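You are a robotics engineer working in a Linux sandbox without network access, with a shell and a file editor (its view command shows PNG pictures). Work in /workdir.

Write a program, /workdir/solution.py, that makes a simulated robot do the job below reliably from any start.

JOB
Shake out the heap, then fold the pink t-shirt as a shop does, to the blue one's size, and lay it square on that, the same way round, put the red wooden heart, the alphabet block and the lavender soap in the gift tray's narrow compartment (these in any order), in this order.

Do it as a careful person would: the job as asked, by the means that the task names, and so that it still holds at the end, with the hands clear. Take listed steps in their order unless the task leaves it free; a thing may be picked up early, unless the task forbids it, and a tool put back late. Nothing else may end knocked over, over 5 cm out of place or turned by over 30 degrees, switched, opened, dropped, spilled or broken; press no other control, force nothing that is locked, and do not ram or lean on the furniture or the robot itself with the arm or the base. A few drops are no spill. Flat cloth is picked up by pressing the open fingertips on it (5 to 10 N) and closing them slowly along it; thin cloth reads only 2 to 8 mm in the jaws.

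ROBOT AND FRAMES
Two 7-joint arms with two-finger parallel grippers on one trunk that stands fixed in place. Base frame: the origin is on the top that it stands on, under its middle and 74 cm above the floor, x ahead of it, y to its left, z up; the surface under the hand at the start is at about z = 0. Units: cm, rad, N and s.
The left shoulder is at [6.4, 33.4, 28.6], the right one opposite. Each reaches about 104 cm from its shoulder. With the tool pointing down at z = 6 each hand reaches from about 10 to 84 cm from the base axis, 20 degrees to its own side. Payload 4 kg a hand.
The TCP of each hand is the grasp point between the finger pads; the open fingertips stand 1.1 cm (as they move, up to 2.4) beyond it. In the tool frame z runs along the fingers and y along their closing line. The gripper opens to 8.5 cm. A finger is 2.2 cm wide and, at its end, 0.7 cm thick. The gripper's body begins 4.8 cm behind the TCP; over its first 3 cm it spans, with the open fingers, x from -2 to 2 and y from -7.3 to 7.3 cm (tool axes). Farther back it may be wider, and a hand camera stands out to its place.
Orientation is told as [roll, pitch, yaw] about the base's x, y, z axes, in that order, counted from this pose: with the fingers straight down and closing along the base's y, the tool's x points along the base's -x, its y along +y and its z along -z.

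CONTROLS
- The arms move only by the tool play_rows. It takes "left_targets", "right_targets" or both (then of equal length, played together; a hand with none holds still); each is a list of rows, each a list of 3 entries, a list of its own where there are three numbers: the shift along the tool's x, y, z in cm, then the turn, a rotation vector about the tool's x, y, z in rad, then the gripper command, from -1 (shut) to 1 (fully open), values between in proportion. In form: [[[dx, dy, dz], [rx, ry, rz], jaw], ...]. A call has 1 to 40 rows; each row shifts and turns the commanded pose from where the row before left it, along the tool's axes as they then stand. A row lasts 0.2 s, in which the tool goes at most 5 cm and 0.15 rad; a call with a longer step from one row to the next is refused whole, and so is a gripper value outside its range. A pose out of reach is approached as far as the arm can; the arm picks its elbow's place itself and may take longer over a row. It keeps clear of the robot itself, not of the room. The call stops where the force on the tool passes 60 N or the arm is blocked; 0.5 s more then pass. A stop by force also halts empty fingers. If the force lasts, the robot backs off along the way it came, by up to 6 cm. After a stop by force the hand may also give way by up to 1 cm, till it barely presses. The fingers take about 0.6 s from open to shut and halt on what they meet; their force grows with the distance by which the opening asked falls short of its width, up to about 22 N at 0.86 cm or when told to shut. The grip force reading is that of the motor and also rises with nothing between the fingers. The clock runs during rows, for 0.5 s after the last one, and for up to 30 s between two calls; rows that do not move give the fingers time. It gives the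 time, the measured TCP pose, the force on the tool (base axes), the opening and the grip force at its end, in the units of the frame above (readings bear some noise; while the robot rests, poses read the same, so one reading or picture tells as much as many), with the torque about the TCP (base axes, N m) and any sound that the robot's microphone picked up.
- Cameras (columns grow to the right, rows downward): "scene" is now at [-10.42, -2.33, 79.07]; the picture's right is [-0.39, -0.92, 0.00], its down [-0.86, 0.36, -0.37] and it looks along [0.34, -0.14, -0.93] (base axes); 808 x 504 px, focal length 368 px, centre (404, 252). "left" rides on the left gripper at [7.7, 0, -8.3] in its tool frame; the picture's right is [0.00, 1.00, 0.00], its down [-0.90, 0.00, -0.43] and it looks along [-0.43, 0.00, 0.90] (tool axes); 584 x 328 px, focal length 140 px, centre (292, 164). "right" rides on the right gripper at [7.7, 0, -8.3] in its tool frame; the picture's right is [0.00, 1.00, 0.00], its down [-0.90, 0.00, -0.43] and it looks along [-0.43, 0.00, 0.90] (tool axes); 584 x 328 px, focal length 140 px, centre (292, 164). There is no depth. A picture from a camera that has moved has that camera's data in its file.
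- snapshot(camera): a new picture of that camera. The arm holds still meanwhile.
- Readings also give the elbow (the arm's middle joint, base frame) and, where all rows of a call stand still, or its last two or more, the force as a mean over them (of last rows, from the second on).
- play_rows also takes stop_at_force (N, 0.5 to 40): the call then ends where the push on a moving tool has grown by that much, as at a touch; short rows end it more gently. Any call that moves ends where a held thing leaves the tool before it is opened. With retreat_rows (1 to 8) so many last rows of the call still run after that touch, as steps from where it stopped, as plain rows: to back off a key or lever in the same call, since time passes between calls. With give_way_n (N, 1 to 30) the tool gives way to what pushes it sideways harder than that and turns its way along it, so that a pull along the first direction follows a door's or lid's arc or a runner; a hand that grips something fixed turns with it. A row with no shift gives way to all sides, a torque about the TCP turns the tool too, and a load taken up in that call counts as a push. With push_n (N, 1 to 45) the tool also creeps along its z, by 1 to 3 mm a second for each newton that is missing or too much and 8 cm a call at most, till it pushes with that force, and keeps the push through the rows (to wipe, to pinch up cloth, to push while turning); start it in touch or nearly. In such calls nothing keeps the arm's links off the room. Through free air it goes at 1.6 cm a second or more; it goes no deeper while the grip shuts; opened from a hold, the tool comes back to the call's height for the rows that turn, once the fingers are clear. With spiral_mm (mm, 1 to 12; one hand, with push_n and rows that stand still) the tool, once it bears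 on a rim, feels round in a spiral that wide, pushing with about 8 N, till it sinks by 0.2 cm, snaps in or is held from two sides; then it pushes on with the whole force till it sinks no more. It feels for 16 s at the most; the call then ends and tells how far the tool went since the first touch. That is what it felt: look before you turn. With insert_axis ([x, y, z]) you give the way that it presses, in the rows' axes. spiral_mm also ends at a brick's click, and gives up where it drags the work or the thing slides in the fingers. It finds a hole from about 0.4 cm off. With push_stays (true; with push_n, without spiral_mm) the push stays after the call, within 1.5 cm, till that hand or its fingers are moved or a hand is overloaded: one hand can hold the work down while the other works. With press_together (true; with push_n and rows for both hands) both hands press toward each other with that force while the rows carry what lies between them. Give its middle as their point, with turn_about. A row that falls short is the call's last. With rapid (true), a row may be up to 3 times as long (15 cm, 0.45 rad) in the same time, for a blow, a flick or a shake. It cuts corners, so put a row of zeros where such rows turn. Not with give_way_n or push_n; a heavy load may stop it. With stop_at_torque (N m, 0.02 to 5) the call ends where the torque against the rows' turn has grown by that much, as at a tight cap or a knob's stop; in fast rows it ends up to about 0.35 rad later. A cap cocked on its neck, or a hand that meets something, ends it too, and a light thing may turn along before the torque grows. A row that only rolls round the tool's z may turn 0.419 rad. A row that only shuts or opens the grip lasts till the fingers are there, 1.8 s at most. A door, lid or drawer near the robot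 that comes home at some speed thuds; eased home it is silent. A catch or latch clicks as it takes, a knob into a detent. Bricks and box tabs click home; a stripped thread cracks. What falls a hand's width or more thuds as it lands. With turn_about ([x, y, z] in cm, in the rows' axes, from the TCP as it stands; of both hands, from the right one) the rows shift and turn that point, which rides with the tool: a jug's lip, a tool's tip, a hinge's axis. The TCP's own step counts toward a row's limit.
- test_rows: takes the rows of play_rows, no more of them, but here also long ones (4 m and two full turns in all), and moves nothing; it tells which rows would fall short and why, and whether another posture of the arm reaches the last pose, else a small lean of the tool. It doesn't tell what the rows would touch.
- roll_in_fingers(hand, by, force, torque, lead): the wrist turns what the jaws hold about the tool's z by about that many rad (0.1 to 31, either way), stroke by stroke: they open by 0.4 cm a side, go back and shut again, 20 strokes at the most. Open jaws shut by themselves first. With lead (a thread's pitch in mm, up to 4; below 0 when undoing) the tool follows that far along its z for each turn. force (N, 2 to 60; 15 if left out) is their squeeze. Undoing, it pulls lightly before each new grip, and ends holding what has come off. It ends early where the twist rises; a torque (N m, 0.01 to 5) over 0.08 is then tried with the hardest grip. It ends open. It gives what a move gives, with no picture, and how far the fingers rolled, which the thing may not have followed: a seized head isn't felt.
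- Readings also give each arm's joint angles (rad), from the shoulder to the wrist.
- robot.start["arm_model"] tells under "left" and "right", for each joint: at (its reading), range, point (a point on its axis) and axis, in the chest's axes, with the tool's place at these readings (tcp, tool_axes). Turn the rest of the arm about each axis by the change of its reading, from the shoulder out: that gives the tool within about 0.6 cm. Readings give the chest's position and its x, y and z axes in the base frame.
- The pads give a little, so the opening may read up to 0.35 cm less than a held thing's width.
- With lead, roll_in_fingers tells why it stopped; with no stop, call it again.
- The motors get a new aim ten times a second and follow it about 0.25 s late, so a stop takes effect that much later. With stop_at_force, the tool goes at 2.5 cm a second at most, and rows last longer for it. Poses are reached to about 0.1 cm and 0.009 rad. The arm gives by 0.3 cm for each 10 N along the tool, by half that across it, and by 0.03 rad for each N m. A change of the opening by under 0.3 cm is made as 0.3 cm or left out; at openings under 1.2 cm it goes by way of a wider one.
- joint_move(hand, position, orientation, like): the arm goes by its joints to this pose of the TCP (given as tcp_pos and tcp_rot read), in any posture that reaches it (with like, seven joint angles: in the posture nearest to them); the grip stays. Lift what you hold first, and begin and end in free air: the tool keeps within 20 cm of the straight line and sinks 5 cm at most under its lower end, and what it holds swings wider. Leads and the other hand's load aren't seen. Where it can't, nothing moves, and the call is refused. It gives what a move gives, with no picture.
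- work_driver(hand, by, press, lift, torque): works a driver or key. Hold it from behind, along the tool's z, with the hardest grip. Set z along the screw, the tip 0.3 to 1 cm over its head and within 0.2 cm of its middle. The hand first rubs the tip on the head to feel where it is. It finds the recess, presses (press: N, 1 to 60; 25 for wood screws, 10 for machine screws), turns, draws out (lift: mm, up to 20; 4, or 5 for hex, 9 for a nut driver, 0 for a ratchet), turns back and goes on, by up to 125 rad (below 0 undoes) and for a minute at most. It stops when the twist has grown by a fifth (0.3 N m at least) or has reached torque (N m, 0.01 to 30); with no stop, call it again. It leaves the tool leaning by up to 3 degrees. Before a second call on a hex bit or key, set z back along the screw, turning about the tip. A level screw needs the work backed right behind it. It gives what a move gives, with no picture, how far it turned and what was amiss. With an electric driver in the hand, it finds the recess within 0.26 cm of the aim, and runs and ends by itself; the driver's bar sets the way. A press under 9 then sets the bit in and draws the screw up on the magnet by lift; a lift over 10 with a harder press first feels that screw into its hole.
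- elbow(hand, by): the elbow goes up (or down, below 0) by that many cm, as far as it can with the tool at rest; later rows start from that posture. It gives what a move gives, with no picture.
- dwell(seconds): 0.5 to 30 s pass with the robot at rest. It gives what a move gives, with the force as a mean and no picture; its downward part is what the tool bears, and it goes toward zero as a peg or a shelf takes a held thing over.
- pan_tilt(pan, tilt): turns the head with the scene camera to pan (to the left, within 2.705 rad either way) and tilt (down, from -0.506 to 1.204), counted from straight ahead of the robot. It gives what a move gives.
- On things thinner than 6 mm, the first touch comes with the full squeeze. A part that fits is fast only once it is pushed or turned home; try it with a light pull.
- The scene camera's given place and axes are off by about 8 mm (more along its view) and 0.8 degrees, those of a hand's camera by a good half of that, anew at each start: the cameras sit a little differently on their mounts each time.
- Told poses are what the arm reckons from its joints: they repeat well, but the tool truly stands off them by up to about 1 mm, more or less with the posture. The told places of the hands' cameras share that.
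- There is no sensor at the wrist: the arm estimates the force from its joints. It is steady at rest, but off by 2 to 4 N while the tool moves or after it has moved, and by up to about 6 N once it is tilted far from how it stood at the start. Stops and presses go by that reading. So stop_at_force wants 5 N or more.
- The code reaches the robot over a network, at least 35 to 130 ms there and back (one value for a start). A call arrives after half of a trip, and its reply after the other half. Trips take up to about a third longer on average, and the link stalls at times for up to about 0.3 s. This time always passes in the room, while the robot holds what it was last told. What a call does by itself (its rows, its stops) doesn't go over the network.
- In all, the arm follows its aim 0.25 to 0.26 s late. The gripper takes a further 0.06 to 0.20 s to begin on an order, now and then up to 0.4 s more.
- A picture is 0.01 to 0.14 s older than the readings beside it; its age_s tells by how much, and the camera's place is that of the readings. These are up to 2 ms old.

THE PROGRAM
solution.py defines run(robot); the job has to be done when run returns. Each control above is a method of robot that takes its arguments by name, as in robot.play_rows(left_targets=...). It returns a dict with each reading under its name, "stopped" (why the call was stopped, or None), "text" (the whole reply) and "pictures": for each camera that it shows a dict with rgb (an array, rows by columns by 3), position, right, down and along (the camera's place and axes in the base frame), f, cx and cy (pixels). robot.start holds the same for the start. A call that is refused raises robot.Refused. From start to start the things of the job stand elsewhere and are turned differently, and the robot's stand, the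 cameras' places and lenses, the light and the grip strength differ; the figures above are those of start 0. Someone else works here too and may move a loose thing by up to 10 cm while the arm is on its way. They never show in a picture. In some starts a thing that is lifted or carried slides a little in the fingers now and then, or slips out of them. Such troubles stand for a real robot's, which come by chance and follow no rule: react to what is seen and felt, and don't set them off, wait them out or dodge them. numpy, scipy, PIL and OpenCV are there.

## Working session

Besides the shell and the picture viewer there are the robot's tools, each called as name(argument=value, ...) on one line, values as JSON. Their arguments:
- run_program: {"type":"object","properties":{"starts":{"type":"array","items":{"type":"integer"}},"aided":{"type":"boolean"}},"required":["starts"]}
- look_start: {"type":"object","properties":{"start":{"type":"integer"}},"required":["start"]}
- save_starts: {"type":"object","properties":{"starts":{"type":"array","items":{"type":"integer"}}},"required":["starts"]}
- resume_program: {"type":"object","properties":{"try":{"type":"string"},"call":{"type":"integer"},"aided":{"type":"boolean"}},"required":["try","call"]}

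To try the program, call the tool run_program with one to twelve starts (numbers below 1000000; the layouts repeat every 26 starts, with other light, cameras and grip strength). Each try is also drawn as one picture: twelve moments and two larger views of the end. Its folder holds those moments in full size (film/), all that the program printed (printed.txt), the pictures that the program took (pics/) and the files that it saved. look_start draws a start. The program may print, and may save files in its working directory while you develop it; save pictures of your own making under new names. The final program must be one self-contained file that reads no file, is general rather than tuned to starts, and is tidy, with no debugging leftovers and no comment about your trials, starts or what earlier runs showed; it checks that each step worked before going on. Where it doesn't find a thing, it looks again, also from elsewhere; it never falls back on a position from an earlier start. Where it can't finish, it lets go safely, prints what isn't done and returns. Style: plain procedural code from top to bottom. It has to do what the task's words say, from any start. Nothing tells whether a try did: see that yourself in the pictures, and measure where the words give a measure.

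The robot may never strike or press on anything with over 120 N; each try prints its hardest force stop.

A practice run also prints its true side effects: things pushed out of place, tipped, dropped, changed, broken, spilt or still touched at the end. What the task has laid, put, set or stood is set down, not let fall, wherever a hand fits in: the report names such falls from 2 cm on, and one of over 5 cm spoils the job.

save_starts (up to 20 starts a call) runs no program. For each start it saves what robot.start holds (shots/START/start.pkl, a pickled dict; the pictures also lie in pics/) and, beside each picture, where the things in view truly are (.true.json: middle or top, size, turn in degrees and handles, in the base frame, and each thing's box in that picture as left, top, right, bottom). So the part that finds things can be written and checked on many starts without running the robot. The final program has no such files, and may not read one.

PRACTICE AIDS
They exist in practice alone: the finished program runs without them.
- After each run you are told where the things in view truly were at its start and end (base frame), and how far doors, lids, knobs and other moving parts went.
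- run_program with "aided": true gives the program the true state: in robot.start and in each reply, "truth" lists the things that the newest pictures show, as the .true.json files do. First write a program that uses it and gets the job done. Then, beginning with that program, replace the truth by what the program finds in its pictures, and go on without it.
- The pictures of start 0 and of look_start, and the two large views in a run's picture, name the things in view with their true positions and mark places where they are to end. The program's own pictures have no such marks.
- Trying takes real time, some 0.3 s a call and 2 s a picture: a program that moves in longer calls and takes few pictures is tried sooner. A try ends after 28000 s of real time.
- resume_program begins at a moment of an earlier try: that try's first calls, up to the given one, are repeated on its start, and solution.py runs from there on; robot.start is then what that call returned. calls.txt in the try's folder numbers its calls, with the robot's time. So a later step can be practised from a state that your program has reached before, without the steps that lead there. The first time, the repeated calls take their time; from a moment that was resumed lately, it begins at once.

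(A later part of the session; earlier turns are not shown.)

```bash
cd /workdir; wc -l src/*; cat src/k_items.py; cat src/z_run.py; cat tools/drop.py
```

```text
   63 src/a_head.py
  287 src/b_move.py
  124 src/c_see.py
  120 src/d_table.py
   30 src/dbg.py
  119 src/e_grip.py
  160 src/f_shape.py
  247 src/g_spread.py
  152 src/h_fold.py
   67 src/i_board.py
   66 src/j_find.py
  134 src/k_items.py
   66 src/z_run.py
 1635 total
# ---------------------------------------------------------------- filling the narrow compartment

CARRY_HEIGHT, OVER_RIM = 4.0, 5.3
ITEM_OPENING = 6.4
ITEM_SPACING = 6.5  # wanted between the things' middles in the compartment, for the fingers


def compartment():
    return np.r_[from_frame([0, -COMPARTMENT_FROM_TRAY], now["tray"]), now["tray"][2]]


def in_compartment(place, slack=0.0):
    """Whether an item with its middle at a place lies in the compartment, and on no other."""
    local = to_frame(place, compartment())
    return (abs(local) - slack < [9.7, 2.3]).all() and all(abs(local[0] - x) > 2.4 for x in now["lying"])


def free_slot():
    """The place in the compartment for the next item, such that all three get room; it is filled from the left."""
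    def crowding(slots):
        gaps = np.diff(sorted([-2 * ITEM_SPACING, *slots, *now["lying"], 2 * ITEM_SPACING]))
        return (np.maximum(ITEM_SPACING - gaps, 0) ** 2).sum()

    choices = itertools.combinations(np.arange(-7, 7.1, 0.5), len(ITEMS) - len(now["lying"]))
    return from_frame([min(choices, key=crowding)[0], 0], compartment())


def spans_rim(place, closing):
    """Whether open jaws at a place would have a rim of the tray under or between their fingers."""
    rims = to_frame(from_frame(RIMS, now["tray"]), np.r_[place, closing])
    return (abs(rims) < [1.75, ITEM_OPENING / 2 + 1.4]).all(axis=1).any()


def look_at_tray(side):
    """Find the tray anew, and note how low a hand may go while it handles the small things."""
    for z in (22, 30, 38):
        picture = hover(from_frame([0, -3], tray_of(now["pile"])), z, side)
        pile = find_pile(picture, covered=True) if z > 22 else None
        tray = find_tray(picture, tray_of(now["pile"] if pile is None else pile))
        log('tray', tray, now['ts'], true('compartment'))  #dbg
        if tray is not None:
            now.update(tray=tray, pile=np.r_[from_frame([0, TRAY_FROM_PILE], tray), tray[2]])
            return map_heights((now["board"], BOARD + 1, BOARD_TOP + 0.2), (tray, TRAY, 0.6),
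                               (now["pile"], PILE + 2, PILE_TOP + 4))
    raise Trouble("the tray is not in sight")


def search_item(name, first):
    """An item's frame, looked for from over a place and then along the way from the board to the tray."""
    board = now["board"]
    places = [first, *from_frame([(0, 10), (0, -10)], board), *np.linspace(compartment()[:2], board[:2], 4)[:3],
              *from_frame([(-14, 0), (14, 0)], board), now["middle"]]
    for place in places:
        found = find_item(name, hover(np.clip(place, [18, -60], [52, 66]), 14, upright=False))
        log('search', name, place, found, now.get('bs'), true(name))  #dbg
        if found is not None:
            return found
    raise Trouble("the %s is not in sight" % name)


def plan_item(name, found):
    """The hand for an item, and its aims for taking it and for setting it down with the jaws along the compartment.

    The jaws close square to the item, or square to the tray where that keeps a rim out of them."""
    slot, along = free_slot(), now["tray"][2] + np.pi / 2
    square = [found[2], found[2] + np.pi / 2][:1 + (name == "block")]
    closings = ([closing for closing in square if not spans_rim(found[:2], closing)]
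                or [closing for closing in (along, along + np.pi / 2) if not spans_rim(found[:2], closing)] or square)
    plans = [{side: [aim_at(found[:2], 1.5, closing), aim_at(slot, 1.5, closing + wrap(along - closing, np.pi) + turn)]}
             for side in SIDE for closing in closings for turn in (0, -np.pi, np.pi)]
    (side, (take, put)), = easiest(plans)[1].items()
    log('item', name, side, take, put, easiest(plans)[2])  #dbg
    return side, take, put


def take_item(name, side, aim):
    """Look at an item from near and close the jaws on it, above the rim if that is in the way; gives if they hold."""
    travel({side: to(aim[:2], 12, aim[3], (0, 0), ITEM_OPENING)}, 12)
    for back, z in ((0, 9), (0, 14), (5, 12)):
        move({side: [to(aim[:2] + back * ahead(aim[3]), z)]})
        picture = look(side)
        found = find_item(name, picture)
        keep('near', {k: v for k, v in picture.items() if k != 'tones'}, side)  #dbg
        log('near', name, found, true(name))  #dbg
        if found is not None and np.linalg.norm(found[:2] - aim[:2]) < 3:
            break
    else:
        raise Trouble("the %s is not where it was" % name)
    move({side: [to(found[:2], 8), to(z=6)]})
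    if spans_rim(found[:2], aim[3] - np.pi / 2):
        move({side: [to(z=RIM_TOP + 0.2)]}, stop_at_force=7)
    elif lower(side) > 1.0:
        raise Trouble("a finger came down on a thing")
    move({side: [to(opening=0, rows=5)]})
    hands('took')  #dbg
    return holds(side, 1.2)


def set_item_down(side, aim):
    """Lift a gripped item, carry it low into the compartment from its right end, set it down and let go."""
    place, grip_height, width = now["aim"][side][:2], max(now["aim"][side][2], 1.1), reading(side, "opening")
    move({side: [to(z=max(CARRY_HEIGHT, grip_height + 2.9), rows=3)]})
    path = [rise(side, OVER_RIM), to(aim[:2], yaw=aim[3])]
    if (abs(to_frame(place, now["tray"])) > TRAY / 2 + 5).any():
        path.insert(0, to(from_frame([TRAY[0] / 2 + 5, 0], compartment()), yaw=aim[3]))
    move({side: path}, step=2.5)
    for shift in (0, -1, 1):
        move({side: [to(z=max(CARRY_HEIGHT, grip_height + 2)), to(aim[:2] + shift * ahead(now["tray"][2]), rows=2)]})
        if not holds(side, 1.2):
            raise Trouble("a thing slipped from the hand")
        if lower(side) < grip_height + 0.3:
            break
    hands('set down')  #dbg
    move({side: [to(opening=width + 1.3, rows=5), to(z=6, rows=4), to(z=12)]})


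def put_item(name):
    """Bring an item into the compartment, till it is seen to lie there.

    One that the jaws miss above the rim lies lower than that, and so may count as in though it is close to the rim."""
    found = search_item(name, now["board"][:2])
    look_at_tray(plan_item(name, found)[0])
    if not in_compartment(found[:2]):
        side, take, put = plan_item(name, found)
        step_aside(OTHER[side], take, put)
        taken = take_item(name, side, take)
        if taken:
            set_item_down(side, put)
        look_at_tray(side)
        found = search_item(name, (put if taken else take)[:2])
        if not in_compartment(found[:2], 0.0 if taken else 1.0):
            raise Trouble("the %s is not in the compartment" % name)
    now["lying"].append(to_frame(found[:2], compartment())[0])
    log('LYING', name, to_frame(found[:2], compartment()), true(name))  #dbg
# ---------------------------------------------------------------- the job

def recover():
    """Set down whatever the hands hold and bring them up."""
    high = [side for side in SIDE if holds(side) and fingertips(side)[2] > 14][:1]
    try:
        for side in SIDE:
            if side not in high:
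                if holds(side) and fingertips(side)[2] <= 14:
                    lower(side)
                opening = max(PINCH_OPENING, min(reading(side, "opening") + 1.3, OPEN))
                move({side: [to(opening=opening, rows=4)]}, may_stop=True)
                move({side: [rise(side, 16)]})
        for side in high:
            let_go({side: ahead(lay_as_rope(side)[2])}, PINCH_OPENING)
    except Trouble as e:
        log('RECOVER failed', e)  #dbg
        still = [0, 0, 0]
        open_and_back_off = [[still, still, 0.3]] * 3 + [[[0, 0, -3], still, 0.3]] * 4
        call("play_rows", left_targets=open_and_back_off, right_targets=open_and_back_off)
        take_posture()


def attempt(what, seconds, step, *arguments):
    """Do a step, and again after each failure, till it works or its time is up."""
    now.update(deadline=clock() + seconds, failures=0)
    while True:
        try:
            step(*arguments)
            return
        except Trouble as trouble:
            log('TROUBLE', what[:16], trouble); hands('at')  #dbg
            now["failures"] += 1
            recover()
            if clock() > now["deadline"]:
                print("Not done: %s (%s)" % (what, trouble))
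                return


def run(robot):
    now.update(robot=robot, reading=robot.start, aim={}, tint={}, offset={},
               lays=0, guesses=0, rounds=0, repeats=0, end=COLLAR_END, lying=[])
    map_heights()
    try:
        take_posture()
        find_cameras()
        survey()
        log('map', now['pile'], now['board'], now['shirt'])  #dbg
        attempt("shaking the heap", 100, shake_heap)
        stops = way_for_board()
        log('stops', stops)  #dbg
        for stop in stops:
            attempt("making room", 60, push_board, stop)
        choose_work_place()
        save_now()  #dbg
        attempt("folding the pink shirt and laying it on the blue one", TIME_FOR_SHIRT, lay_shirt_on_pile)
        save_now()  #dbg
        for stop in stops[-2::-1] + [now["board_home"][:2]]:
            attempt("putting the board back", 120, push_board, stop)
        for name in ITEMS:
            attempt("putting the %s in the narrow compartment" % name, 200, put_item, name)
        keep('end', {k: v for k, v in hover(from_frame([0, -3], now["tray"]), 20, 'left').items() if k != 'tones'}, 'left')  #dbg
        travel({side: to([42, 25 * sign], 34, np.pi, (0, 0), OPEN) for side, sign in SIDE.items()}, 14)
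    except Trouble as trouble:
        print("The job is not finished: %s" % trouble)
    print('clock', round(now['reading']['clock']))  #dbg
def run(robot):
    now.update(robot=robot, reading=robot.start, aim={}, tint={}, offset={}, lays=0, guesses=0, rounds=0, repeats=0, end=COLLAR_END, lying=[])
    map_heights(); take_posture(); find_cameras(); survey(); now['middle'] = np.array([36., 0])
    rng = np.random.default_rng(int(os.getcwd().split('start')[-1]) if 'runs' in os.getcwd() else 0)
    for name in ITEMS:
        try:
            found = search_item(name, now['board'][:2]); look_at_tray(plan_item(name, found)[0]); side, take, put = plan_item(name, found)
            step_aside(OTHER[side], take, put)
            if take_item(name, side, take):
                spot = [rng.choice([8.8, 9.6, 10.4, 11.0, 11.6, 12.4, 13.4, 3]), rng.choice([0, 0, -1.6, 1.4])]
                if any(abs(spot[0] - x) < 4 for x in now['lying']): spot[0] = 12.4
                move({side: [to(z=4, rows=3), to(from_frame([16.5, 0], compartment()), yaw=put[3]), to(z=OVER_RIM, rows=2), to(from_frame(spot, compartment()))]}, step=2.5)
                move({side: [to(opening=7, rows=4), to(z=14)]})
                keep('dropped', {k: v for k, v in look(side).items() if k != 'tones'}, side)
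                t = true(name); log('DROPPED', name, np.array(spot), to_frame(t['centre'][:2], compartment()), 'z', t['centre'][2])
        except Trouble as e:
            log('DROP FAILED', e); recover()
        attempt("putting the %s" % name, 150, put_item, name)
    keep('end', {k: v for k, v in hover(from_frame([0, -3], now["tray"]), 20, 'left').items() if k != 'tones'}, 'left')
    travel({side: to([42, 25 * sign], 34, np.pi, (0, 0), OPEN) for side, sign in SIDE.items()}, 14)
```

```bash
cd /workdir; cat src/j_find.py; cat src/a_head.py; cat src/c_see.py
```

```text
# ---------------------------------------------------------------- finding the small things and the tray

ITEMS = {"block": 3.6, "soap": 2.2, "heart": 1.8}  # their heights
RIMS = np.vstack([np.linspace([-11.25, y], [11.25, y], 24) for y in (-15.75, -7.85, 15.75)]
                 + [np.linspace([x, -15.75], [x, 15.75], 30) for x in (-11.25, 11.25)])  # in the tray's frame


def open_to_search(picture, places):
    """Which places a picture shows steeply enough, the pile and what lies beyond the tray left out."""
    local = to_frame(places, now["pile"])
    return ((np.linalg.norm(places - picture["position"][:2], axis=-1) < picture["position"][2] - 3)
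            & (abs(local).max(axis=-1) > 12) & (local[..., 0] > -14) & ~at_places(now["off_table"], places))


def find_block(picture):
    """A square of wood with an edge on every side and a dark letter in its middle."""
    local = np.dstack(np.meshgrid(*[np.arange(-22, 22, 0.125)] * 2, indexing="ij"))
    best = 0.03, None
    for heading in np.arange(0, np.pi / 2, 0.1):
        places = from_frame(local, np.r_[picture["position"][:2], heading])
        rosy, warm, light = np.moveaxis(np.nan_to_num(tones_at(picture, places, 4.1), nan=-1), -1, 0)
        wood = ((abs(rosy) < 0.2) & (warm > -0.12)).astype(np.float32)
        ring_wood, ring_light, ring_square = (
            (cv2.blur(tone, (23, 23)) * 23 ** 2 - cv2.blur(tone, (17, 17)) * 17 ** 2) / (23 ** 2 - 17 ** 2)
            for tone in (wood, light + warm, (light + warm) ** 2))
        letter = ring_light - cv2.erode(cv2.blur(light + warm, (3, 3)), np.ones((9, 9)))
        sides = []
        for axis, size in enumerate(((21, 3), (3, 21))):
            edge = cv2.blur(abs(np.gradient(light, axis=axis)) + abs(np.gradient(warm, axis=axis)), size)
            sides += [np.roll(edge, shift, axis) for shift in (-14, 14)]
        lettered = (ring_wood > 0.9) & (letter > 0.25) & (ring_square - ring_light ** 2 < (0.33 * letter) ** 2)
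        scores = lettered * open_to_search(picture, places) * 4 / sum(1 / (side + 1e-4) for side in sides)
        if scores.max() > best[0]:
            best = scores.max(), np.r_[places.reshape(-1, 2)[scores.argmax()], heading]
    now['bs'] = best[0]  #dbg
    return best[1]


def find_item(name, picture):
    """The frame of the heart, the soap or the block, heading across its narrow way; None if not seen."""
    if name == "block":
        return find_block(picture)
    rosy, warm, _ = np.moveaxis(tones_at(picture, GRID, 0.5 + 0.7 * ITEMS[name]), -1, 0)
    mask = (rosy > 0.45) & (warm > 0)
    if name == "soap":
        purple = (rosy > 0.17) & (warm < -0.03) & ~ndimage.binary_dilation(mask & (warm > 0.08), iterations=6)
        mask = ndimage.binary_closing(purple, np.ones((9, 9)))
    for patch in patches(mask & open_to_search(picture, GRID), 7):
        frame, size = box_around(GRID[patch], 0.0)
        if size.max() < 7:
            return np.r_[GRID[patch].mean(0), frame[2] + np.pi / 2 * (size[0] < size[1])]
    return None


def find_tray(picture, guess):
    """The frame, near a guess, in which the tray's rims run along bright lines; None if they don't."""
    light = np.nan_to_num(tones_at(picture, GRID, RIM_TOP)[..., 2])
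    ridges = np.clip(light - ndimage.grey_opening(light, size=6), 0, 0.2)
    for reach, swing, blur in ((5, 0.12, 2.0), (0.6, 0.024, 0.7)):
        frames = guess + np.array(list(itertools.product(*[np.linspace(-reach, reach, 21)] * 2,
                                                         np.linspace(-swing, swing, 9))))
        scores = at_places(ndimage.gaussian_filter(ridges, blur),
                           np.array([from_frame(RIMS, frame) for frame in frames])).mean(axis=1)
        guess = frames[scores.argmax()]
    now['ts'] = scores.max()  #dbg
    return guess if scores.max() > 0.055 else None
"""Shake out the pink t-shirt, fold it, lay it on the blue one and fill the tray's narrow compartment.

Lengths are in cm and angles in rad, in the base frame. A frame on the table is (x, y, heading);
within it a point is (to the right, ahead). A shirt's frame has its origin in the middle of the
hem and heads toward the collar.
"""
import itertools

import cv2
import numpy as np
from scipy import ndimage
from scipy.spatial.distance import cdist
from scipy.spatial.transform import Rotation

SIDE = {"left": 1, "right": -1}
OTHER = {"left": "right", "right": "left"}
SHOULDER = {side: np.array([6.0, 33.0 * sign, 28.6]) for side, sign in SIDE.items()}
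UPPER_ARM, FOREARM, HAND = 42.1, 31.4, 33.35  # the hand counts from the wrist to the shut fingertips
TIP = 2.4                                     # shut fingertips beyond the TCP
OPEN, PINCH_OPENING = 8.5, 4.0
UP = np.array([0.0, 0.0, 1.0])
FINGERS_DOWN = np.diag([-1.0, 1.0, -1.0])
CORNERS = np.array([(-1, -1), (1, -1), (1, 1), (-1, 1)])
TIME_FOR_SHIRT = 2400.0                       # s

now = {}  # the robot, its last readings, the hands' aims and what is known of the table


class Trouble(Exception):
    """A step did not go as it should."""


# ---------------------------------------------------------------- geometry

def unit(v):
    v = np.asarray(v, float)
    return v / max(np.linalg.norm(v), 1e-9)


def wrap(angle, period=2 * np.pi):
    return (angle + period / 2) % period - period / 2


def bearing(v):
    return np.arctan2(v[1], v[0])


def ahead(heading):
    return np.array([np.cos(heading), np.sin(heading)])


def across(heading):
    return np.array([np.sin(heading), -np.cos(heading)])


def from_frame(points, frame):
    return frame[:2] + np.asarray(points, float) @ [across(frame[2]), ahead(frame[2])]


def to_frame(points, frame):
    return (np.asarray(points, float) - frame[:2]) @ np.c_[across(frame[2]), ahead(frame[2])]


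# ---------------------------------------------------------------- seeing
# Colours are told as three tones, counted from the table's: rosy (red and blue against green),
# warm (red against blue) and light. A top view holds them for each cell of a level plane.

CELL = 0.25
GRID = np.dstack(np.meshgrid(np.arange(0, 64, CELL), np.arange(-84, 92, CELL), indexing="ij"))


def project(picture, points):
    rays = points - picture["position"]
    depth = np.maximum(rays @ picture["along"], 1e-3)
    return (picture["cx"] - 0.5 + picture["f"] * (rays @ picture["right"]) / depth,
            picture["cy"] - 0.5 + picture["f"] * (rays @ picture["down"]) / depth)


def tones_at(picture, places, z):
    """The tones that a picture shows at an array of places at height z; NaN where it shows none."""
    u, v = project(picture, np.dstack([places, np.broadcast_to(z, places.shape[:2])]))
    return cv2.remap(picture["tones"], u.astype(np.float32), v.astype(np.float32), cv2.INTER_LINEAR,
                     borderValue=(np.nan,) * 3)


def at_places(view, places):
    cells = np.clip(np.rint((places - GRID[0, 0]) / CELL).astype(int), 0, np.array(view.shape) - 1)
    return view[cells[..., 0], cells[..., 1]]


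def add_tones(picture, camera):
    rgb = cv2.GaussianBlur(picture["rgb"].astype(np.float32), (0, 0), 0.8) + 4
    red, green, blue = np.log(rgb).transpose(2, 0, 1)
    picture["tones"] = np.dstack([red + blue - 2 * green, red - blue, np.log(rgb.mean(2))])
    if camera not in now["tint"]:
        middle = (abs(GRID[..., 0] - 30) < 20) & (abs(GRID[..., 1]) < 35)
        now["tint"][camera] = np.nanmedian(tones_at(picture, GRID, 0)[middle], axis=0)
    picture["tones"] -= now["tint"][camera]
    return picture


def view_axes(picture):
    return np.array([picture["right"], picture["down"], picture["along"]])


def look(side):
    picture = call("snapshot", camera=side)["pictures"][side]
    picture["position"] = picture["position"] + now["offset"].get(side, np.zeros(3)) @ view_axes(picture)
    return add_tones(picture, side)


def camera_offset(pictures, position, axes):
    """How far a hand's camera sits from its told place, along its own axes, by where it shows the open fingertips."""
    picture = pictures[-1]
    dark = np.max([each["tones"][..., 2] for each in pictures], axis=0) < -0.75
    v, u = (np.indices(dark.shape) + 0.5 - np.reshape([picture["cy"], picture["cx"]], (2, 1, 1))) / picture["f"]
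    inner, top = [], []
    for sign in (-1, 1):
        labels = ndimage.label(dark & (abs(v - 0.24) < 0.18) & (abs(sign * u - 0.4) < 0.25))[0]
        finger = labels == np.bincount(labels[labels > 0], minlength=1).argmax()
        inner.append(sign * (sign * u[finger]).min())
        top.append(v[finger].min())
    edges = position + np.array([(-1.1, 0, 0.75), (1.1, 0, 0.75)]) @ axes.T
    near, far = (edges - picture["position"]) @ view_axes(picture).T
    depth = OPEN / (inner[1] - inner[0])
    forward = near[2] - depth
    return np.array([near[0] - np.mean(inner) * depth, far[1] - np.mean(top) * (far[2] - forward), forward])


def find_cameras():
    """Note where both hands' cameras truly sit; of pictures from several places, only the fingers are dark in all."""
    pictures = {side: [] for side in SIDE}
    for x, y in ((44, 30), (52, 19), (52, 34)):
        move({side: [to([x, y * sign], 38)] for side, sign in SIDE.items()})
        for side in SIDE:
            pictures[side].append(look(side))
    for side in SIDE:
        offset = camera_offset(pictures[side], *measured_pose(side))
        log('camera mm', side, offset * 10)  #dbg
        if (abs(offset) < [1.5, 1.5, 2.5]).all():
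            now["offset"][side] = offset


def hover(place, z, side=None, upright=True):
    """A picture from a hand held over a place, with the other hand out of its way.

    Near its shoulder a hand has to lean and then sees little ahead; an upright one stays farther out."""
    side = side or nearer_hand(place)
    over = [max(place[0] - 3, upright * nearest_x(side, place[1], np.interp(z, [3, 20], [25.5, 35])), 18), place[1]]
    travel({side: to(over, z, np.pi, (0, 0), OPEN), OTHER[side]: aside(OTHER[side], place)}, 14)
    picture = look(side)
    keep('hover', {k: v for k, v in picture.items() if k != 'tones'}, side)  #dbg
    return picture


def is_pink(tones):
    rosy, warm, light = np.moveaxis(tones, -1, 0)
    return (rosy > 0.16) & (rosy < 0.65) & (warm < 0.7 * rosy - 0.02) & (warm > -0.3) & (light > -1.5)


def is_blue(tones):
    rosy, warm, light = np.moveaxis(tones, -1, 0)
    return (warm < -0.34) & (rosy > -0.07) & (rosy < 0.25) & (light > -0.7)


def is_green(tones):
    rosy, warm, light = np.moveaxis(tones, -1, 0)
    return (rosy < -0.10) & (warm < 0.03) & (light < -0.1) & (light > -1.2)


def patches(mask, least):
    """The patches of a top view's mask of at least that area, with their holes filled, largest first."""
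    labels, count = ndimage.label(ndimage.binary_opening(mask, np.ones((3, 3))))
    areas = np.bincount(labels.ravel(), minlength=count + 1)[1:] * CELL ** 2
    return [ndimage.binary_fill_holes(labels == k + 1) for k in np.argsort(-areas) if areas[k] >= least]


def distance_from(mask):
    """For each cell its distance from a mask, below zero inside it."""
    return (ndimage.distance_transform_edt(~mask) - ndimage.distance_transform_edt(mask)) * CELL


def box_around(points, heading):
    """The frame nearest to a heading, and the size, of the smallest rectangle around points."""
    middle, _, degrees = cv2.minAreaRect(points.astype(np.float32))
    frame = np.r_[middle, heading + wrap(np.radians(degrees) - heading, np.pi / 2)]
    return frame, np.ptp(to_frame(points, frame), axis=0)
```

```bash
cd /workdir; cat src/b_move.py; cat src/d_table.py; cat tools/pc.py
```

```text
# ---------------------------------------------------------------- moving the hands
# A hand's aim is [x, y, z of the fingertips, yaw, lean x, lean y, opening]. At yaw pi the jaws close
# along y and the camera is on the far side; the lean is the way, and the angle, that the wrist tilts.

def call(name, **arguments):
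    try:
        reply = getattr(now["robot"], name)(**arguments)
    except now["robot"].Refused as refusal:
        raise Trouble(refusal)
    if "left_tcp_pos" in reply:
        now["reading"] = reply
    return reply


def reading(side, name):
    return np.array(now["reading"][side + "_" + name])


def clock():
    return now["reading"]["clock"]


def holds(side, least=0.1):
    return now["aim"][side][6] == 0 and reading(side, "opening") > least


def measured_pose(side):
    turn = Rotation.from_euler("xyz", reading(side, "tcp_rot")).as_matrix()
    return reading(side, "tcp_pos"), turn @ FINGERS_DOWN


def fingertips(side):
    position, axes = measured_pose(side)
    return position + TIP * axes[:, 2]


def jaw(opening):
    return float(np.clip(2 * opening / OPEN - 1, -1, 1))


def wrist_way(lean):
    angle = np.linalg.norm(lean)
    return np.r_[unit(lean) * np.sin(angle), np.cos(angle)]


def natural_yaw(side, wrist):
    return np.pi + bearing(wrist - SHOULDER[side])


def nearest_x(side, y, radius):
    """The least x at which a place keeps a given distance from the upright through a shoulder."""
    return SHOULDER[side][0] + np.sqrt(max(radius ** 2 - (y - SHOULDER[side][1]) ** 2, 0))


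def kept_in_reach(side, aim):
    """An aim moved forward as far as needed: high up, the wrist cannot come near the shoulder."""
    return np.r_[max(aim[0], nearest_x(side, aim[1], np.interp(aim[2], [32, 44], [0, 32]))), aim[1:]]


def tool_axes(way, yaw):
    tilt = unit(np.cross(UP, way)) * np.arccos(np.clip(way[2], -1, 1))
    return (Rotation.from_rotvec(tilt) * Rotation.from_rotvec(UP * yaw)).as_matrix() @ FINGERS_DOWN


def reachable_axes(side, aim, outward=0.0):
    """Tool axes for an aim, leaned and turned back as far as the arm's joints need it."""
    tip, lean = aim[:3], aim[4:6] + [0, SIDE[side] * outward]
    for _ in range(3):
        wrist = tip + HAND * wrist_way(lean)
        missing = nearest_x(side, wrist[1], np.interp(wrist[2], [36, 53], [24.9, 35])) - wrist[0]
        lean = lean + [max(missing, 0) / HAND, 0]
    way, back = wrist_way(lean), SHOULDER[side] - tip
    length, back = np.linalg.norm(back), unit(back)
    least = min((length ** 2 + HAND ** 2 - 70.0 ** 2) / (2 * length * HAND), 1.0)
    if way @ back < least:
        way = back * least + unit(way - back * (way @ back)) * np.sqrt(1 - least ** 2)
    natural = natural_yaw(side, tip + HAND * way)
    return tool_axes(way, np.clip(aim[3], natural - 2.9, natural + 2.9))


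def arm_spheres(side, aim, axes):
    """Middles and radii of spheres that cover an arm, with some room to spare."""
    tip, (x, y, z) = aim[:3], axes.T
    shoulder, wrist = SHOULDER[side], tip - HAND * z
    span, line = np.linalg.norm(wrist - shoulder), unit(wrist - shoulder)
    along = min((UPPER_ARM ** 2 - FOREARM ** 2 + span ** 2) / (2 * span), UPPER_ARM)
    elbow = shoulder + line * along + unit(UP - line * line[2]) * np.sqrt(UPPER_ARM ** 2 - along ** 2)
    knuckle = y * (aim[6] / 3 + 3)
    links = [((*(shoulder - 25 * UP), 5.6), (*shoulder, 5.6)), ((*shoulder, 5.6), (*elbow, 7.0)),
             ((*elbow, 7.0), (*wrist, 5.6)), ((*wrist, 5.6), (*(tip - 17 * z), 5.4)),
             ((*(tip - 17 * z), 4.6), (*(tip - 9 * z), 4.6)),
             ((*(tip - 7 * z - knuckle), 2.0), (*(tip - 7 * z + knuckle), 2.0)),
             ((*(tip - 11 * z), 2.6), (*(tip - 11 * z + 7.7 * x), 2.6))]
    spheres = np.vstack([np.linspace(*link, 9) for link in links])
    return spheres[:, :3], spheres[:, 3]


def leftmost():
    """How far to the left a hand may go: only so far beyond the tray is the room known to be free."""
    return now["pile"][1] + 22 if "pile" in now else 46


def clear_axes(aims, moving):
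    """Tool axes for both hands, the moving ones leaned apart till the arms clear each other.

    Also gives the lean that this took and the overlap that is left."""
    best, most = None, {"left": max((leftmost() + 5 - aims["left"][1]) / HAND - aims["left"][5], 0), "right": 1}
    for outward in np.arange(0, 0.61, 0.04):
        axes = {side: reachable_axes(side, aims[side], min(outward, most[side]) * (side in moving)) for side in SIDE}
        (a, a_radii), (b, b_radii) = (arm_spheres(side, aims[side], axes[side]) for side in SIDE)
        overlap = max(0.0, -(cdist(a, b) - a_radii[:, None] - b_radii).min())
        if best is None or overlap < best[2] - 0.02:
            best = axes, outward, overlap
        if overlap == 0:
            break
    return best


def lift_needed(aim, axes, sweep=(0, 0)):
    """How far a hand must rise at an aim, and on a sweep through it, to clear what is on the table."""
    x, y, z = axes.T
    points = aim[:3] + np.vstack([CORNERS @ [1.1 * x, (aim[6] / 2 + 0.5) * y],
                                  CORNERS @ [2 * x, (aim[6] / 3 + 4.5) * y] - 6.5 * z,
                                  CORNERS @ [2 * x, 2 * y] + 7.7 * x - 9.2 * z])
    places = points[:, :2] + np.linspace(-1, 1, 7)[:, None, None] * sweep
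    return max((at_places(now["height"], places) - points[:, 2]).max(), 0)


def planned_axes(plan):
    """As clear_axes, for aims of one hand or both; an empty hand with no aim counts as out of the way."""
    away = {side: np.array([40, 75 * sign, 30, np.pi, 0, 0, 0]) for side, sign in SIDE.items()}
    return clear_axes({side: plan.get(side, now["aim"][side] if holds(side) else away[side]) for side in SIDE}, plan)


def strain(plan):
    """How badly aims for one hand or both suit the arms."""
    axes, _, total = planned_axes(plan)
    for side, aim in plan.items():
        total += Rotation.from_matrix(tool_axes(wrist_way(aim[4:6]), aim[3]).T @ axes[side]).magnitude()
        total += 0.04 * abs(aim[3] - natural_yaw(side, aim[:3])) + 0.2 * lift_needed(aim, axes[side])
    return total


def jaw_tilt(plan):
    """How far from level the fingertips stand at the first aims of a plan; tilted jaws miss flat cloth."""
    axes = planned_axes({side: aims[0] for side, aims in plan.items()})[0]
    return max(abs(axes[side][2, 1]) for side in plan)


def aim_at(xy, z, closing, lean=(0, 0)):
    """The aim of a shut hand whose jaws close along a heading."""
    return np.r_[xy, z, closing + np.pi / 2, lean, 0]


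def easiest(plans, handicap=0.0):
    """Of plans that each list aims for one hand or both, the easiest for the arms; later ones may bear a handicap.

    A hand may be turned half round throughout. Gives the plan's number, its aims and their strain."""
    best = None
    for number, plan in enumerate(plans):
        turns = [[turn for turn in np.pi * np.arange(-3, 4)
                  if abs(aims[0][3] + turn - natural_yaw(side, aims[0][:3])) < 2.7] for side, aims in plan.items()]
        for choice in itertools.product(*turns):
            turned = {side: np.array(plan[side]) + np.eye(7)[3] * turn for side, turn in zip(plan, choice)}
            total = (np.mean([strain(dict(zip(turned, aims))) for aims in zip(*turned.values())])
                     + 3 * jaw_tilt(turned) + handicap * number)
            if best is None or total < best[2]:
                best = number, turned, total
    if best is None:
        raise Trouble("the hands cannot take hold there")
    return best


def to(xy=None, z=None, yaw=None, lean=None, opening=None, rows=1):
    """A waypoint; what is left out stays as it is."""
    x, y = (None, None) if xy is None else xy
    lean_x, lean_y = (None, None) if lean is None else lean
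    return np.array([x, y, z, yaw, lean_x, lean_y, opening], float), rows


def rows_between(start, end, opening, count):
    turn = Rotation.from_matrix(start[1].T @ end[1]).as_rotvec() / count
    rows = []
    for k in range(count):
        axes = start[1] @ Rotation.from_rotvec(turn * k).as_matrix()
        rows.append([(axes.T @ (end[0] - start[0]) / count).tolist(), turn.tolist(), jaw(opening)])
    return rows


def move(paths, step=4.5, may_stop=False, **options):
    """Play waypoints for one hand or for both together, over what is in their way; gives why it stopped."""
    aims = dict(now["aim"])
    most = clear_axes(aims, paths)[2] + 4
    poses = {side: measured_pose(side) for side in paths}
    rows = {side: [] for side in paths}
    for waypoints in zip(*paths.values()):
        starts = {side: aims[side] for side in paths}
        ways = {side: np.nan_to_num(waypoint - aims[side]) for side, (waypoint, _) in zip(paths, waypoints)}
        count = int(np.ceil(max([least for _, least in waypoints]
                                + [np.linalg.norm(way[:3]) / step * 1.04 for way in ways.values()]
                                + [np.linalg.norm(way[3:6]) / 0.135 for way in ways.values()])))
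        for share in np.linspace(0, 1, count + 1)[1:]:
            aims.update({s: kept_in_reach(s, starts[s] + share * ways[s]) for s in paths})
            axes, _, overlap = clear_axes(aims, paths)
            if overlap > 1: now['overlap'] = max(now.get('overlap', 0), overlap)  #dbg
            if overlap > most:
                raise Trouble("the arms would meet")
            tips = {s: aims[s][:3] + UP * lift_needed(aims[s], axes[s], ways[s][:2] / count) for s in paths}
            nexts = {s: (tips[s] - TIP * axes[s][:, 2], axes[s]) for s in paths}
            parts = max(max(np.linalg.norm(nexts[s][0] - poses[s][0]) / (step * 1.05), 0.5,
                            Rotation.from_matrix(poses[s][1].T @ axes[s]).magnitude() / 0.148) for s in paths)
            for side in paths:
                rows[side] += rows_between(poses[side], nexts[side], aims[side][6], int(np.ceil(parts)))
            poses = nexts
    for first in range(0, len(rows[side]), 40):
        stopped = call("play_rows", **{s + "_targets": rows[s][first:first + 40] for s in paths}, **options)["stopped"]
        if stopped:
            break
    short = max(np.linalg.norm(fingertips(side) - tips[side]) for side in paths)
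    for side in paths:
        now["aim"][side] = np.r_[fingertips(side) if stopped or short > 2.0 else tips[side], aims[side][3:]]
    if 'overlap' in now: log('overlap', now.pop('overlap'))  #dbg
    if stopped and not may_stop or not stopped and short > 1.0: log('SHORT', short, [(s, reading(s, 'elbow'), np.round(reading(s, 'joint angles'), 2).tolist(), fingertips(s)) for s in SIDE], now['reading']['text'][:300])  #dbg
    if stopped and not may_stop or not stopped and short > 2.0:
        raise Trouble(stopped or "a hand fell short by %.0f cm" % short)
    return stopped


def lower(side):
    """Lower a hand till it touches or is as low as it may be there; gives how far above that it stopped."""
    aim = now["aim"][side] * [1, 1, 0, 1, 1, 1, 1]
    move({side: [to(z=0)]}, may_stop=True, stop_at_force=7)
    return fingertips(side)[2] - lift_needed(aim, measured_pose(side)[1])


def rise(side, z):
    """A waypoint straight up to at least a height."""
    return to(z=max(now["aim"][side][2], z))


def parted(places):
    """Places for both hands, drawn apart sideways so that the arms can pass each other."""
    gap = max(26 - places["left"][1] + places["right"][1], 0) / 2
    return {side: places[side][:2] + [0, sign * gap] for side, sign in SIDE.items()}


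def travel(goals, z):
    """Raise empty hands to a height and take them to waypoints; two pass each other well apart."""
    paths = {side: [rise(side, z), goal] for side, goal in goals.items()}
    if len(goals) == 2:
        starts, ends = parted(now["aim"]), parted({side: goal[0] for side, goal in goals.items()})
        for side, (goal, _) in goals.items():
            paths[side][1:1] = [to(starts[side]), (np.r_[ends[side], goal[2:]], 1)]
    move(paths)


def aside(side, *places, z=30.0):
    """The waypoint at which an empty hand is up and out of the way of places."""
    y = SIDE[side] * max([15] + [SIDE[side] * place[1] + 27 for place in places])
    return to([42, min(y, leftmost())], z, np.pi, (0, 0), PINCH_OPENING)


def step_aside(side, *places, z=30.0):
    travel({side: aside(side, *places, z=z)}, 14)


def nearer_hand(place):
    return "left" if place[1] > 0 else "right"


def take_posture():
    """Bring both arms into their working posture, high over the table with the elbows up."""
    waiting = ["right", "left", "right"]
    for side in waiting:
        aim = np.array([44.0, 30.0 * SIDE[side], 38.0, np.pi, 0, 0, OPEN])
        if np.linalg.norm(fingertips(side) - aim[:3]) > 0.5 or side not in now["aim"]:
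            try:
                call("joint_move", hand=side, position=(aim[:3] + TIP * UP).tolist(), orientation=[0, 0, np.pi],
                     like=[0.08, 0.2, 0, 1.3, 0, 1.6, -0.08])
            except Trouble:
                continue
        now["aim"][side] = aim
    if len(now["aim"]) < 2:
        raise Trouble("an arm does not reach its working posture")
    move({side: [to(opening=OPEN)] for side in SIDE})


# ---------------------------------------------------------------- the table

TRAY, BOARD, PILE = np.array([23.0, 32.0]), np.array([10.0, 26.0]), np.array([16.3, 17.8])
TRAY_FROM_PILE, COMPARTMENT_FROM_TRAY = 4.3, 11.8  # both toward the collar
NEAR_LIMIT, FAR_LIMIT = 15.0, 55.0                # of where both hands can work on cloth
PILE_TOP, RIM_TOP, BOARD_TOP = 4.5, 2.6, 0.8


def within(frame, size):
    return (abs(to_frame(GRID, frame)) < np.asarray(size) / 2).all(axis=-1)


def tray_of(pile):
    return np.r_[from_frame([0, -TRAY_FROM_PILE], pile), pile[2]]


def tray_edge():
    """How far to the right the tray reaches."""
    return from_frame(CORNERS * TRAY / 2, tray_of(now["pile"]))[:, 1].min()


def find_pile(picture, covered=False):
    """Frame of the pile's middle, heading away from its collars; it may be covered with the pink shirt."""
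    tones = tones_at(picture, GRID, PILE_TOP - 0.5 + covered)
    for patch in patches(is_blue(tones) | is_pink(tones) & covered, 180):
        frame, size = box_around(GRID[patch], 0.0)
        if patch.sum() * CELL ** 2 > 0.82 * size.prod() and abs(size - 17).max() < 3:
            return frame
    return None


def find_board(picture):
    """Frame of the board's middle, heading along it."""
    green = ndimage.binary_closing(is_green(tones_at(picture, GRID, BOARD_TOP)), np.ones((5, 5)))
    for patch in patches(green, 120):
        frame, size = box_around(GRID[patch], 0.0)
        if abs(np.sort(size) - BOARD).max() < 3.5:
            return frame + [0, 0, np.pi / 2 * (size[0] > size[1])]
    return None


def first_found(find, pictures):
    return next((found for found in map(find, pictures) if found is not None), None)


def survey():
    """Find the pile, the board, the heap and the table's edges, from high up and then from elsewhere."""
    pictures = []
    for x, y in ((44, 30), (36, 16), (40, 46)):
        move({side: [to([x, y * sign], 38)] for side, sign in SIDE.items()})
        pictures += [look(side) for side in SIDE]
        keep('survey', *[{k: v for k, v in p.items() if k != 'tones'} for p in pictures[-2:]])  #dbg
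        pile = first_found(find_pile, pictures[::2] + pictures[1::2])
        board = first_found(find_board, pictures[1::2] + pictures[::2])
        heaps = [patch for patch in (pink_patch(picture, 3.0) for picture in pictures) if patch is not None]
        if pile is not None and board is not None and heaps:
            break
    else:
        raise Trouble("the blue shirt, the board or the pink shirt is not in sight")
    bare = np.zeros(GRID.shape[:2], bool)
    for picture in pictures:
        tones = tones_at(picture, GRID, 0)
        rosy, warm, light = np.moveaxis(tones, -1, 0)
        bare |= (abs(rosy) < 0.12) & (warm > -0.33) & (warm < 0.2) & (light > -0.6) | is_pink(tones)
    bare |= within(board, BOARD + 5) | within(tray_of(pile), TRAY + 6)
    off_table = ndimage.binary_opening(~bare, np.ones((9, 9)), border_value=1) | (GRID[..., 0] > FAR_LIMIT)
    now.update(pile=pile, tray=tray_of(pile), board=board, board_home=board, off_table=off_table,
               shirt=GRID[max(heaps, key=np.sum)].mean(0))


def map_heights(*things):
    """Note how low a hand may go at each cell, given things as (frame, size, least height)."""
    now["height"] = np.full(GRID.shape[:2], 0.15)
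    for frame, size, height in things:
        now["height"] = np.maximum(now["height"], height * within(frame, size))


def map_table(board_margin=0.0):
    """Note for work on cloth each cell's height, its room to the nearest thing and how bad it is to lay cloth there."""
    board, tray = now["board"], tray_of(now["pile"])
    map_heights((board, BOARD + 2, BOARD_TOP + 0.5), (board, BOARD - 2, BOARD_TOP + 4.2),
                (tray, TRAY + 2, RIM_TOP + 0.6), (now["pile"], PILE + 2, PILE_TOP + 0.5))
    on_board, on_tray = within(board, BOARD + 2 * board_margin), within(tray, TRAY)
    cost = 10.0 * now["off_table"]
    cost[on_board], cost[on_tray], cost[within(board, BOARD - 4)] = 1.0, 2.5, 5.0
    cost[GRID[..., 0] < NEAR_LIMIT] = 3.0
    now.update(room=distance_from(within(board, BOARD) | on_tray),
               cost=ndimage.gaussian_filter(cost, 1.5 / CELL, mode="nearest"))


def filled(outline, spacing=2.0):
    """Evenly spaced points inside an outline."""
    low, high = outline.min(0), outline.max(0)
    points = np.dstack(np.meshgrid(*[np.linspace(a + 0.3, b - 0.3, int((b - a) / spacing) + 1)
                                     for a, b in zip(low, high)])).reshape(-1, 2)
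    return points[[cv2.pointPolygonTest(outline.astype(np.float32), tuple(p), False) >= 0 for p in points]]


def free_place(outline, headings, to_pinch=()):
    """The frame in which an outline lies freest, with room for a finger at the places to be pinched.

    Among equals it is near the middle of the work and near the first heading. Also gives its cost."""
    points = filled(outline)
    centre = points.mean(0)
    middles = np.dstack(np.meshgrid(np.arange(24, 46.0), np.arange(-26, 32.0))).reshape(-1, 2)
    best = None
    for heading in headings:
        cloth, fingers = (middles[:, None] + from_frame(np.reshape(part, (-1, 2)) - centre, np.array([0, 0, heading]))
                          for part in (points, to_pinch))
        cramp = np.maximum(4 - at_places(now["room"], fingers), 0)
        costs = (at_places(now["cost"], cloth).mean(1) + 0.008 * (cramp ** 2).sum(1)
                 + 0.06 * abs(wrap(heading - headings[0])) + 2e-4 * ((middles - now["middle"]) ** 2).sum(1))
        if best is None or costs.min() < best[1]:
            best = np.r_[from_frame(-centre, np.r_[middles[costs.argmin()], heading]), heading], costs.min()
    return best


def around(heading, spread):
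    """Headings within a spread of one, that one first."""
    return heading + np.r_[0, np.linspace(-spread, spread, 2 * int(spread / 0.08) + 1)]
# pc.py RUN:START cols scale n n n ... : sheet of the program's own pictures; "t" prefix gives a top view
exec(open('/workdir/tools/env.py').read())
import json
def pic(r,s,n):
    f=glob.glob(f'/workdir/runs/{r}_start{s}/pics/{int(n):03d}_*.json')[0]; p={k:np.array(v) if isinstance(v,list) else v for k,v in json.load(open(f)).items()}
    p['rgb']=cv2.imread(f[:-4]+'png')[:,:,::-1].copy(); p['side']=f.split('_')[-1][:-5]; return p
if __name__=='__main__':
    r,s=sys.argv[1].split(':'); cols,sc=int(sys.argv[2]),float(sys.argv[3]); T=[]
    for n in sys.argv[4:]:
        p=pic(r,s,n.lstrip('t'))
        if n[0]=='t': c=p['position']; im=rgb_view(p,0.7,(12,58,c[1]-25,c[1]+25),sc)
        else: im=cv2.resize(p['rgb'][:,:,::-1],None,fx=sc,fy=sc)
        T.append(label(im,'%s %s %s'%(n,p['side'][0],np.round(p['position']).astype(int))))
    h,w=min(t.shape[0] for t in T),min(t.shape[1] for t in T); sheet([t[:h,:w] for t in T],cols)
```

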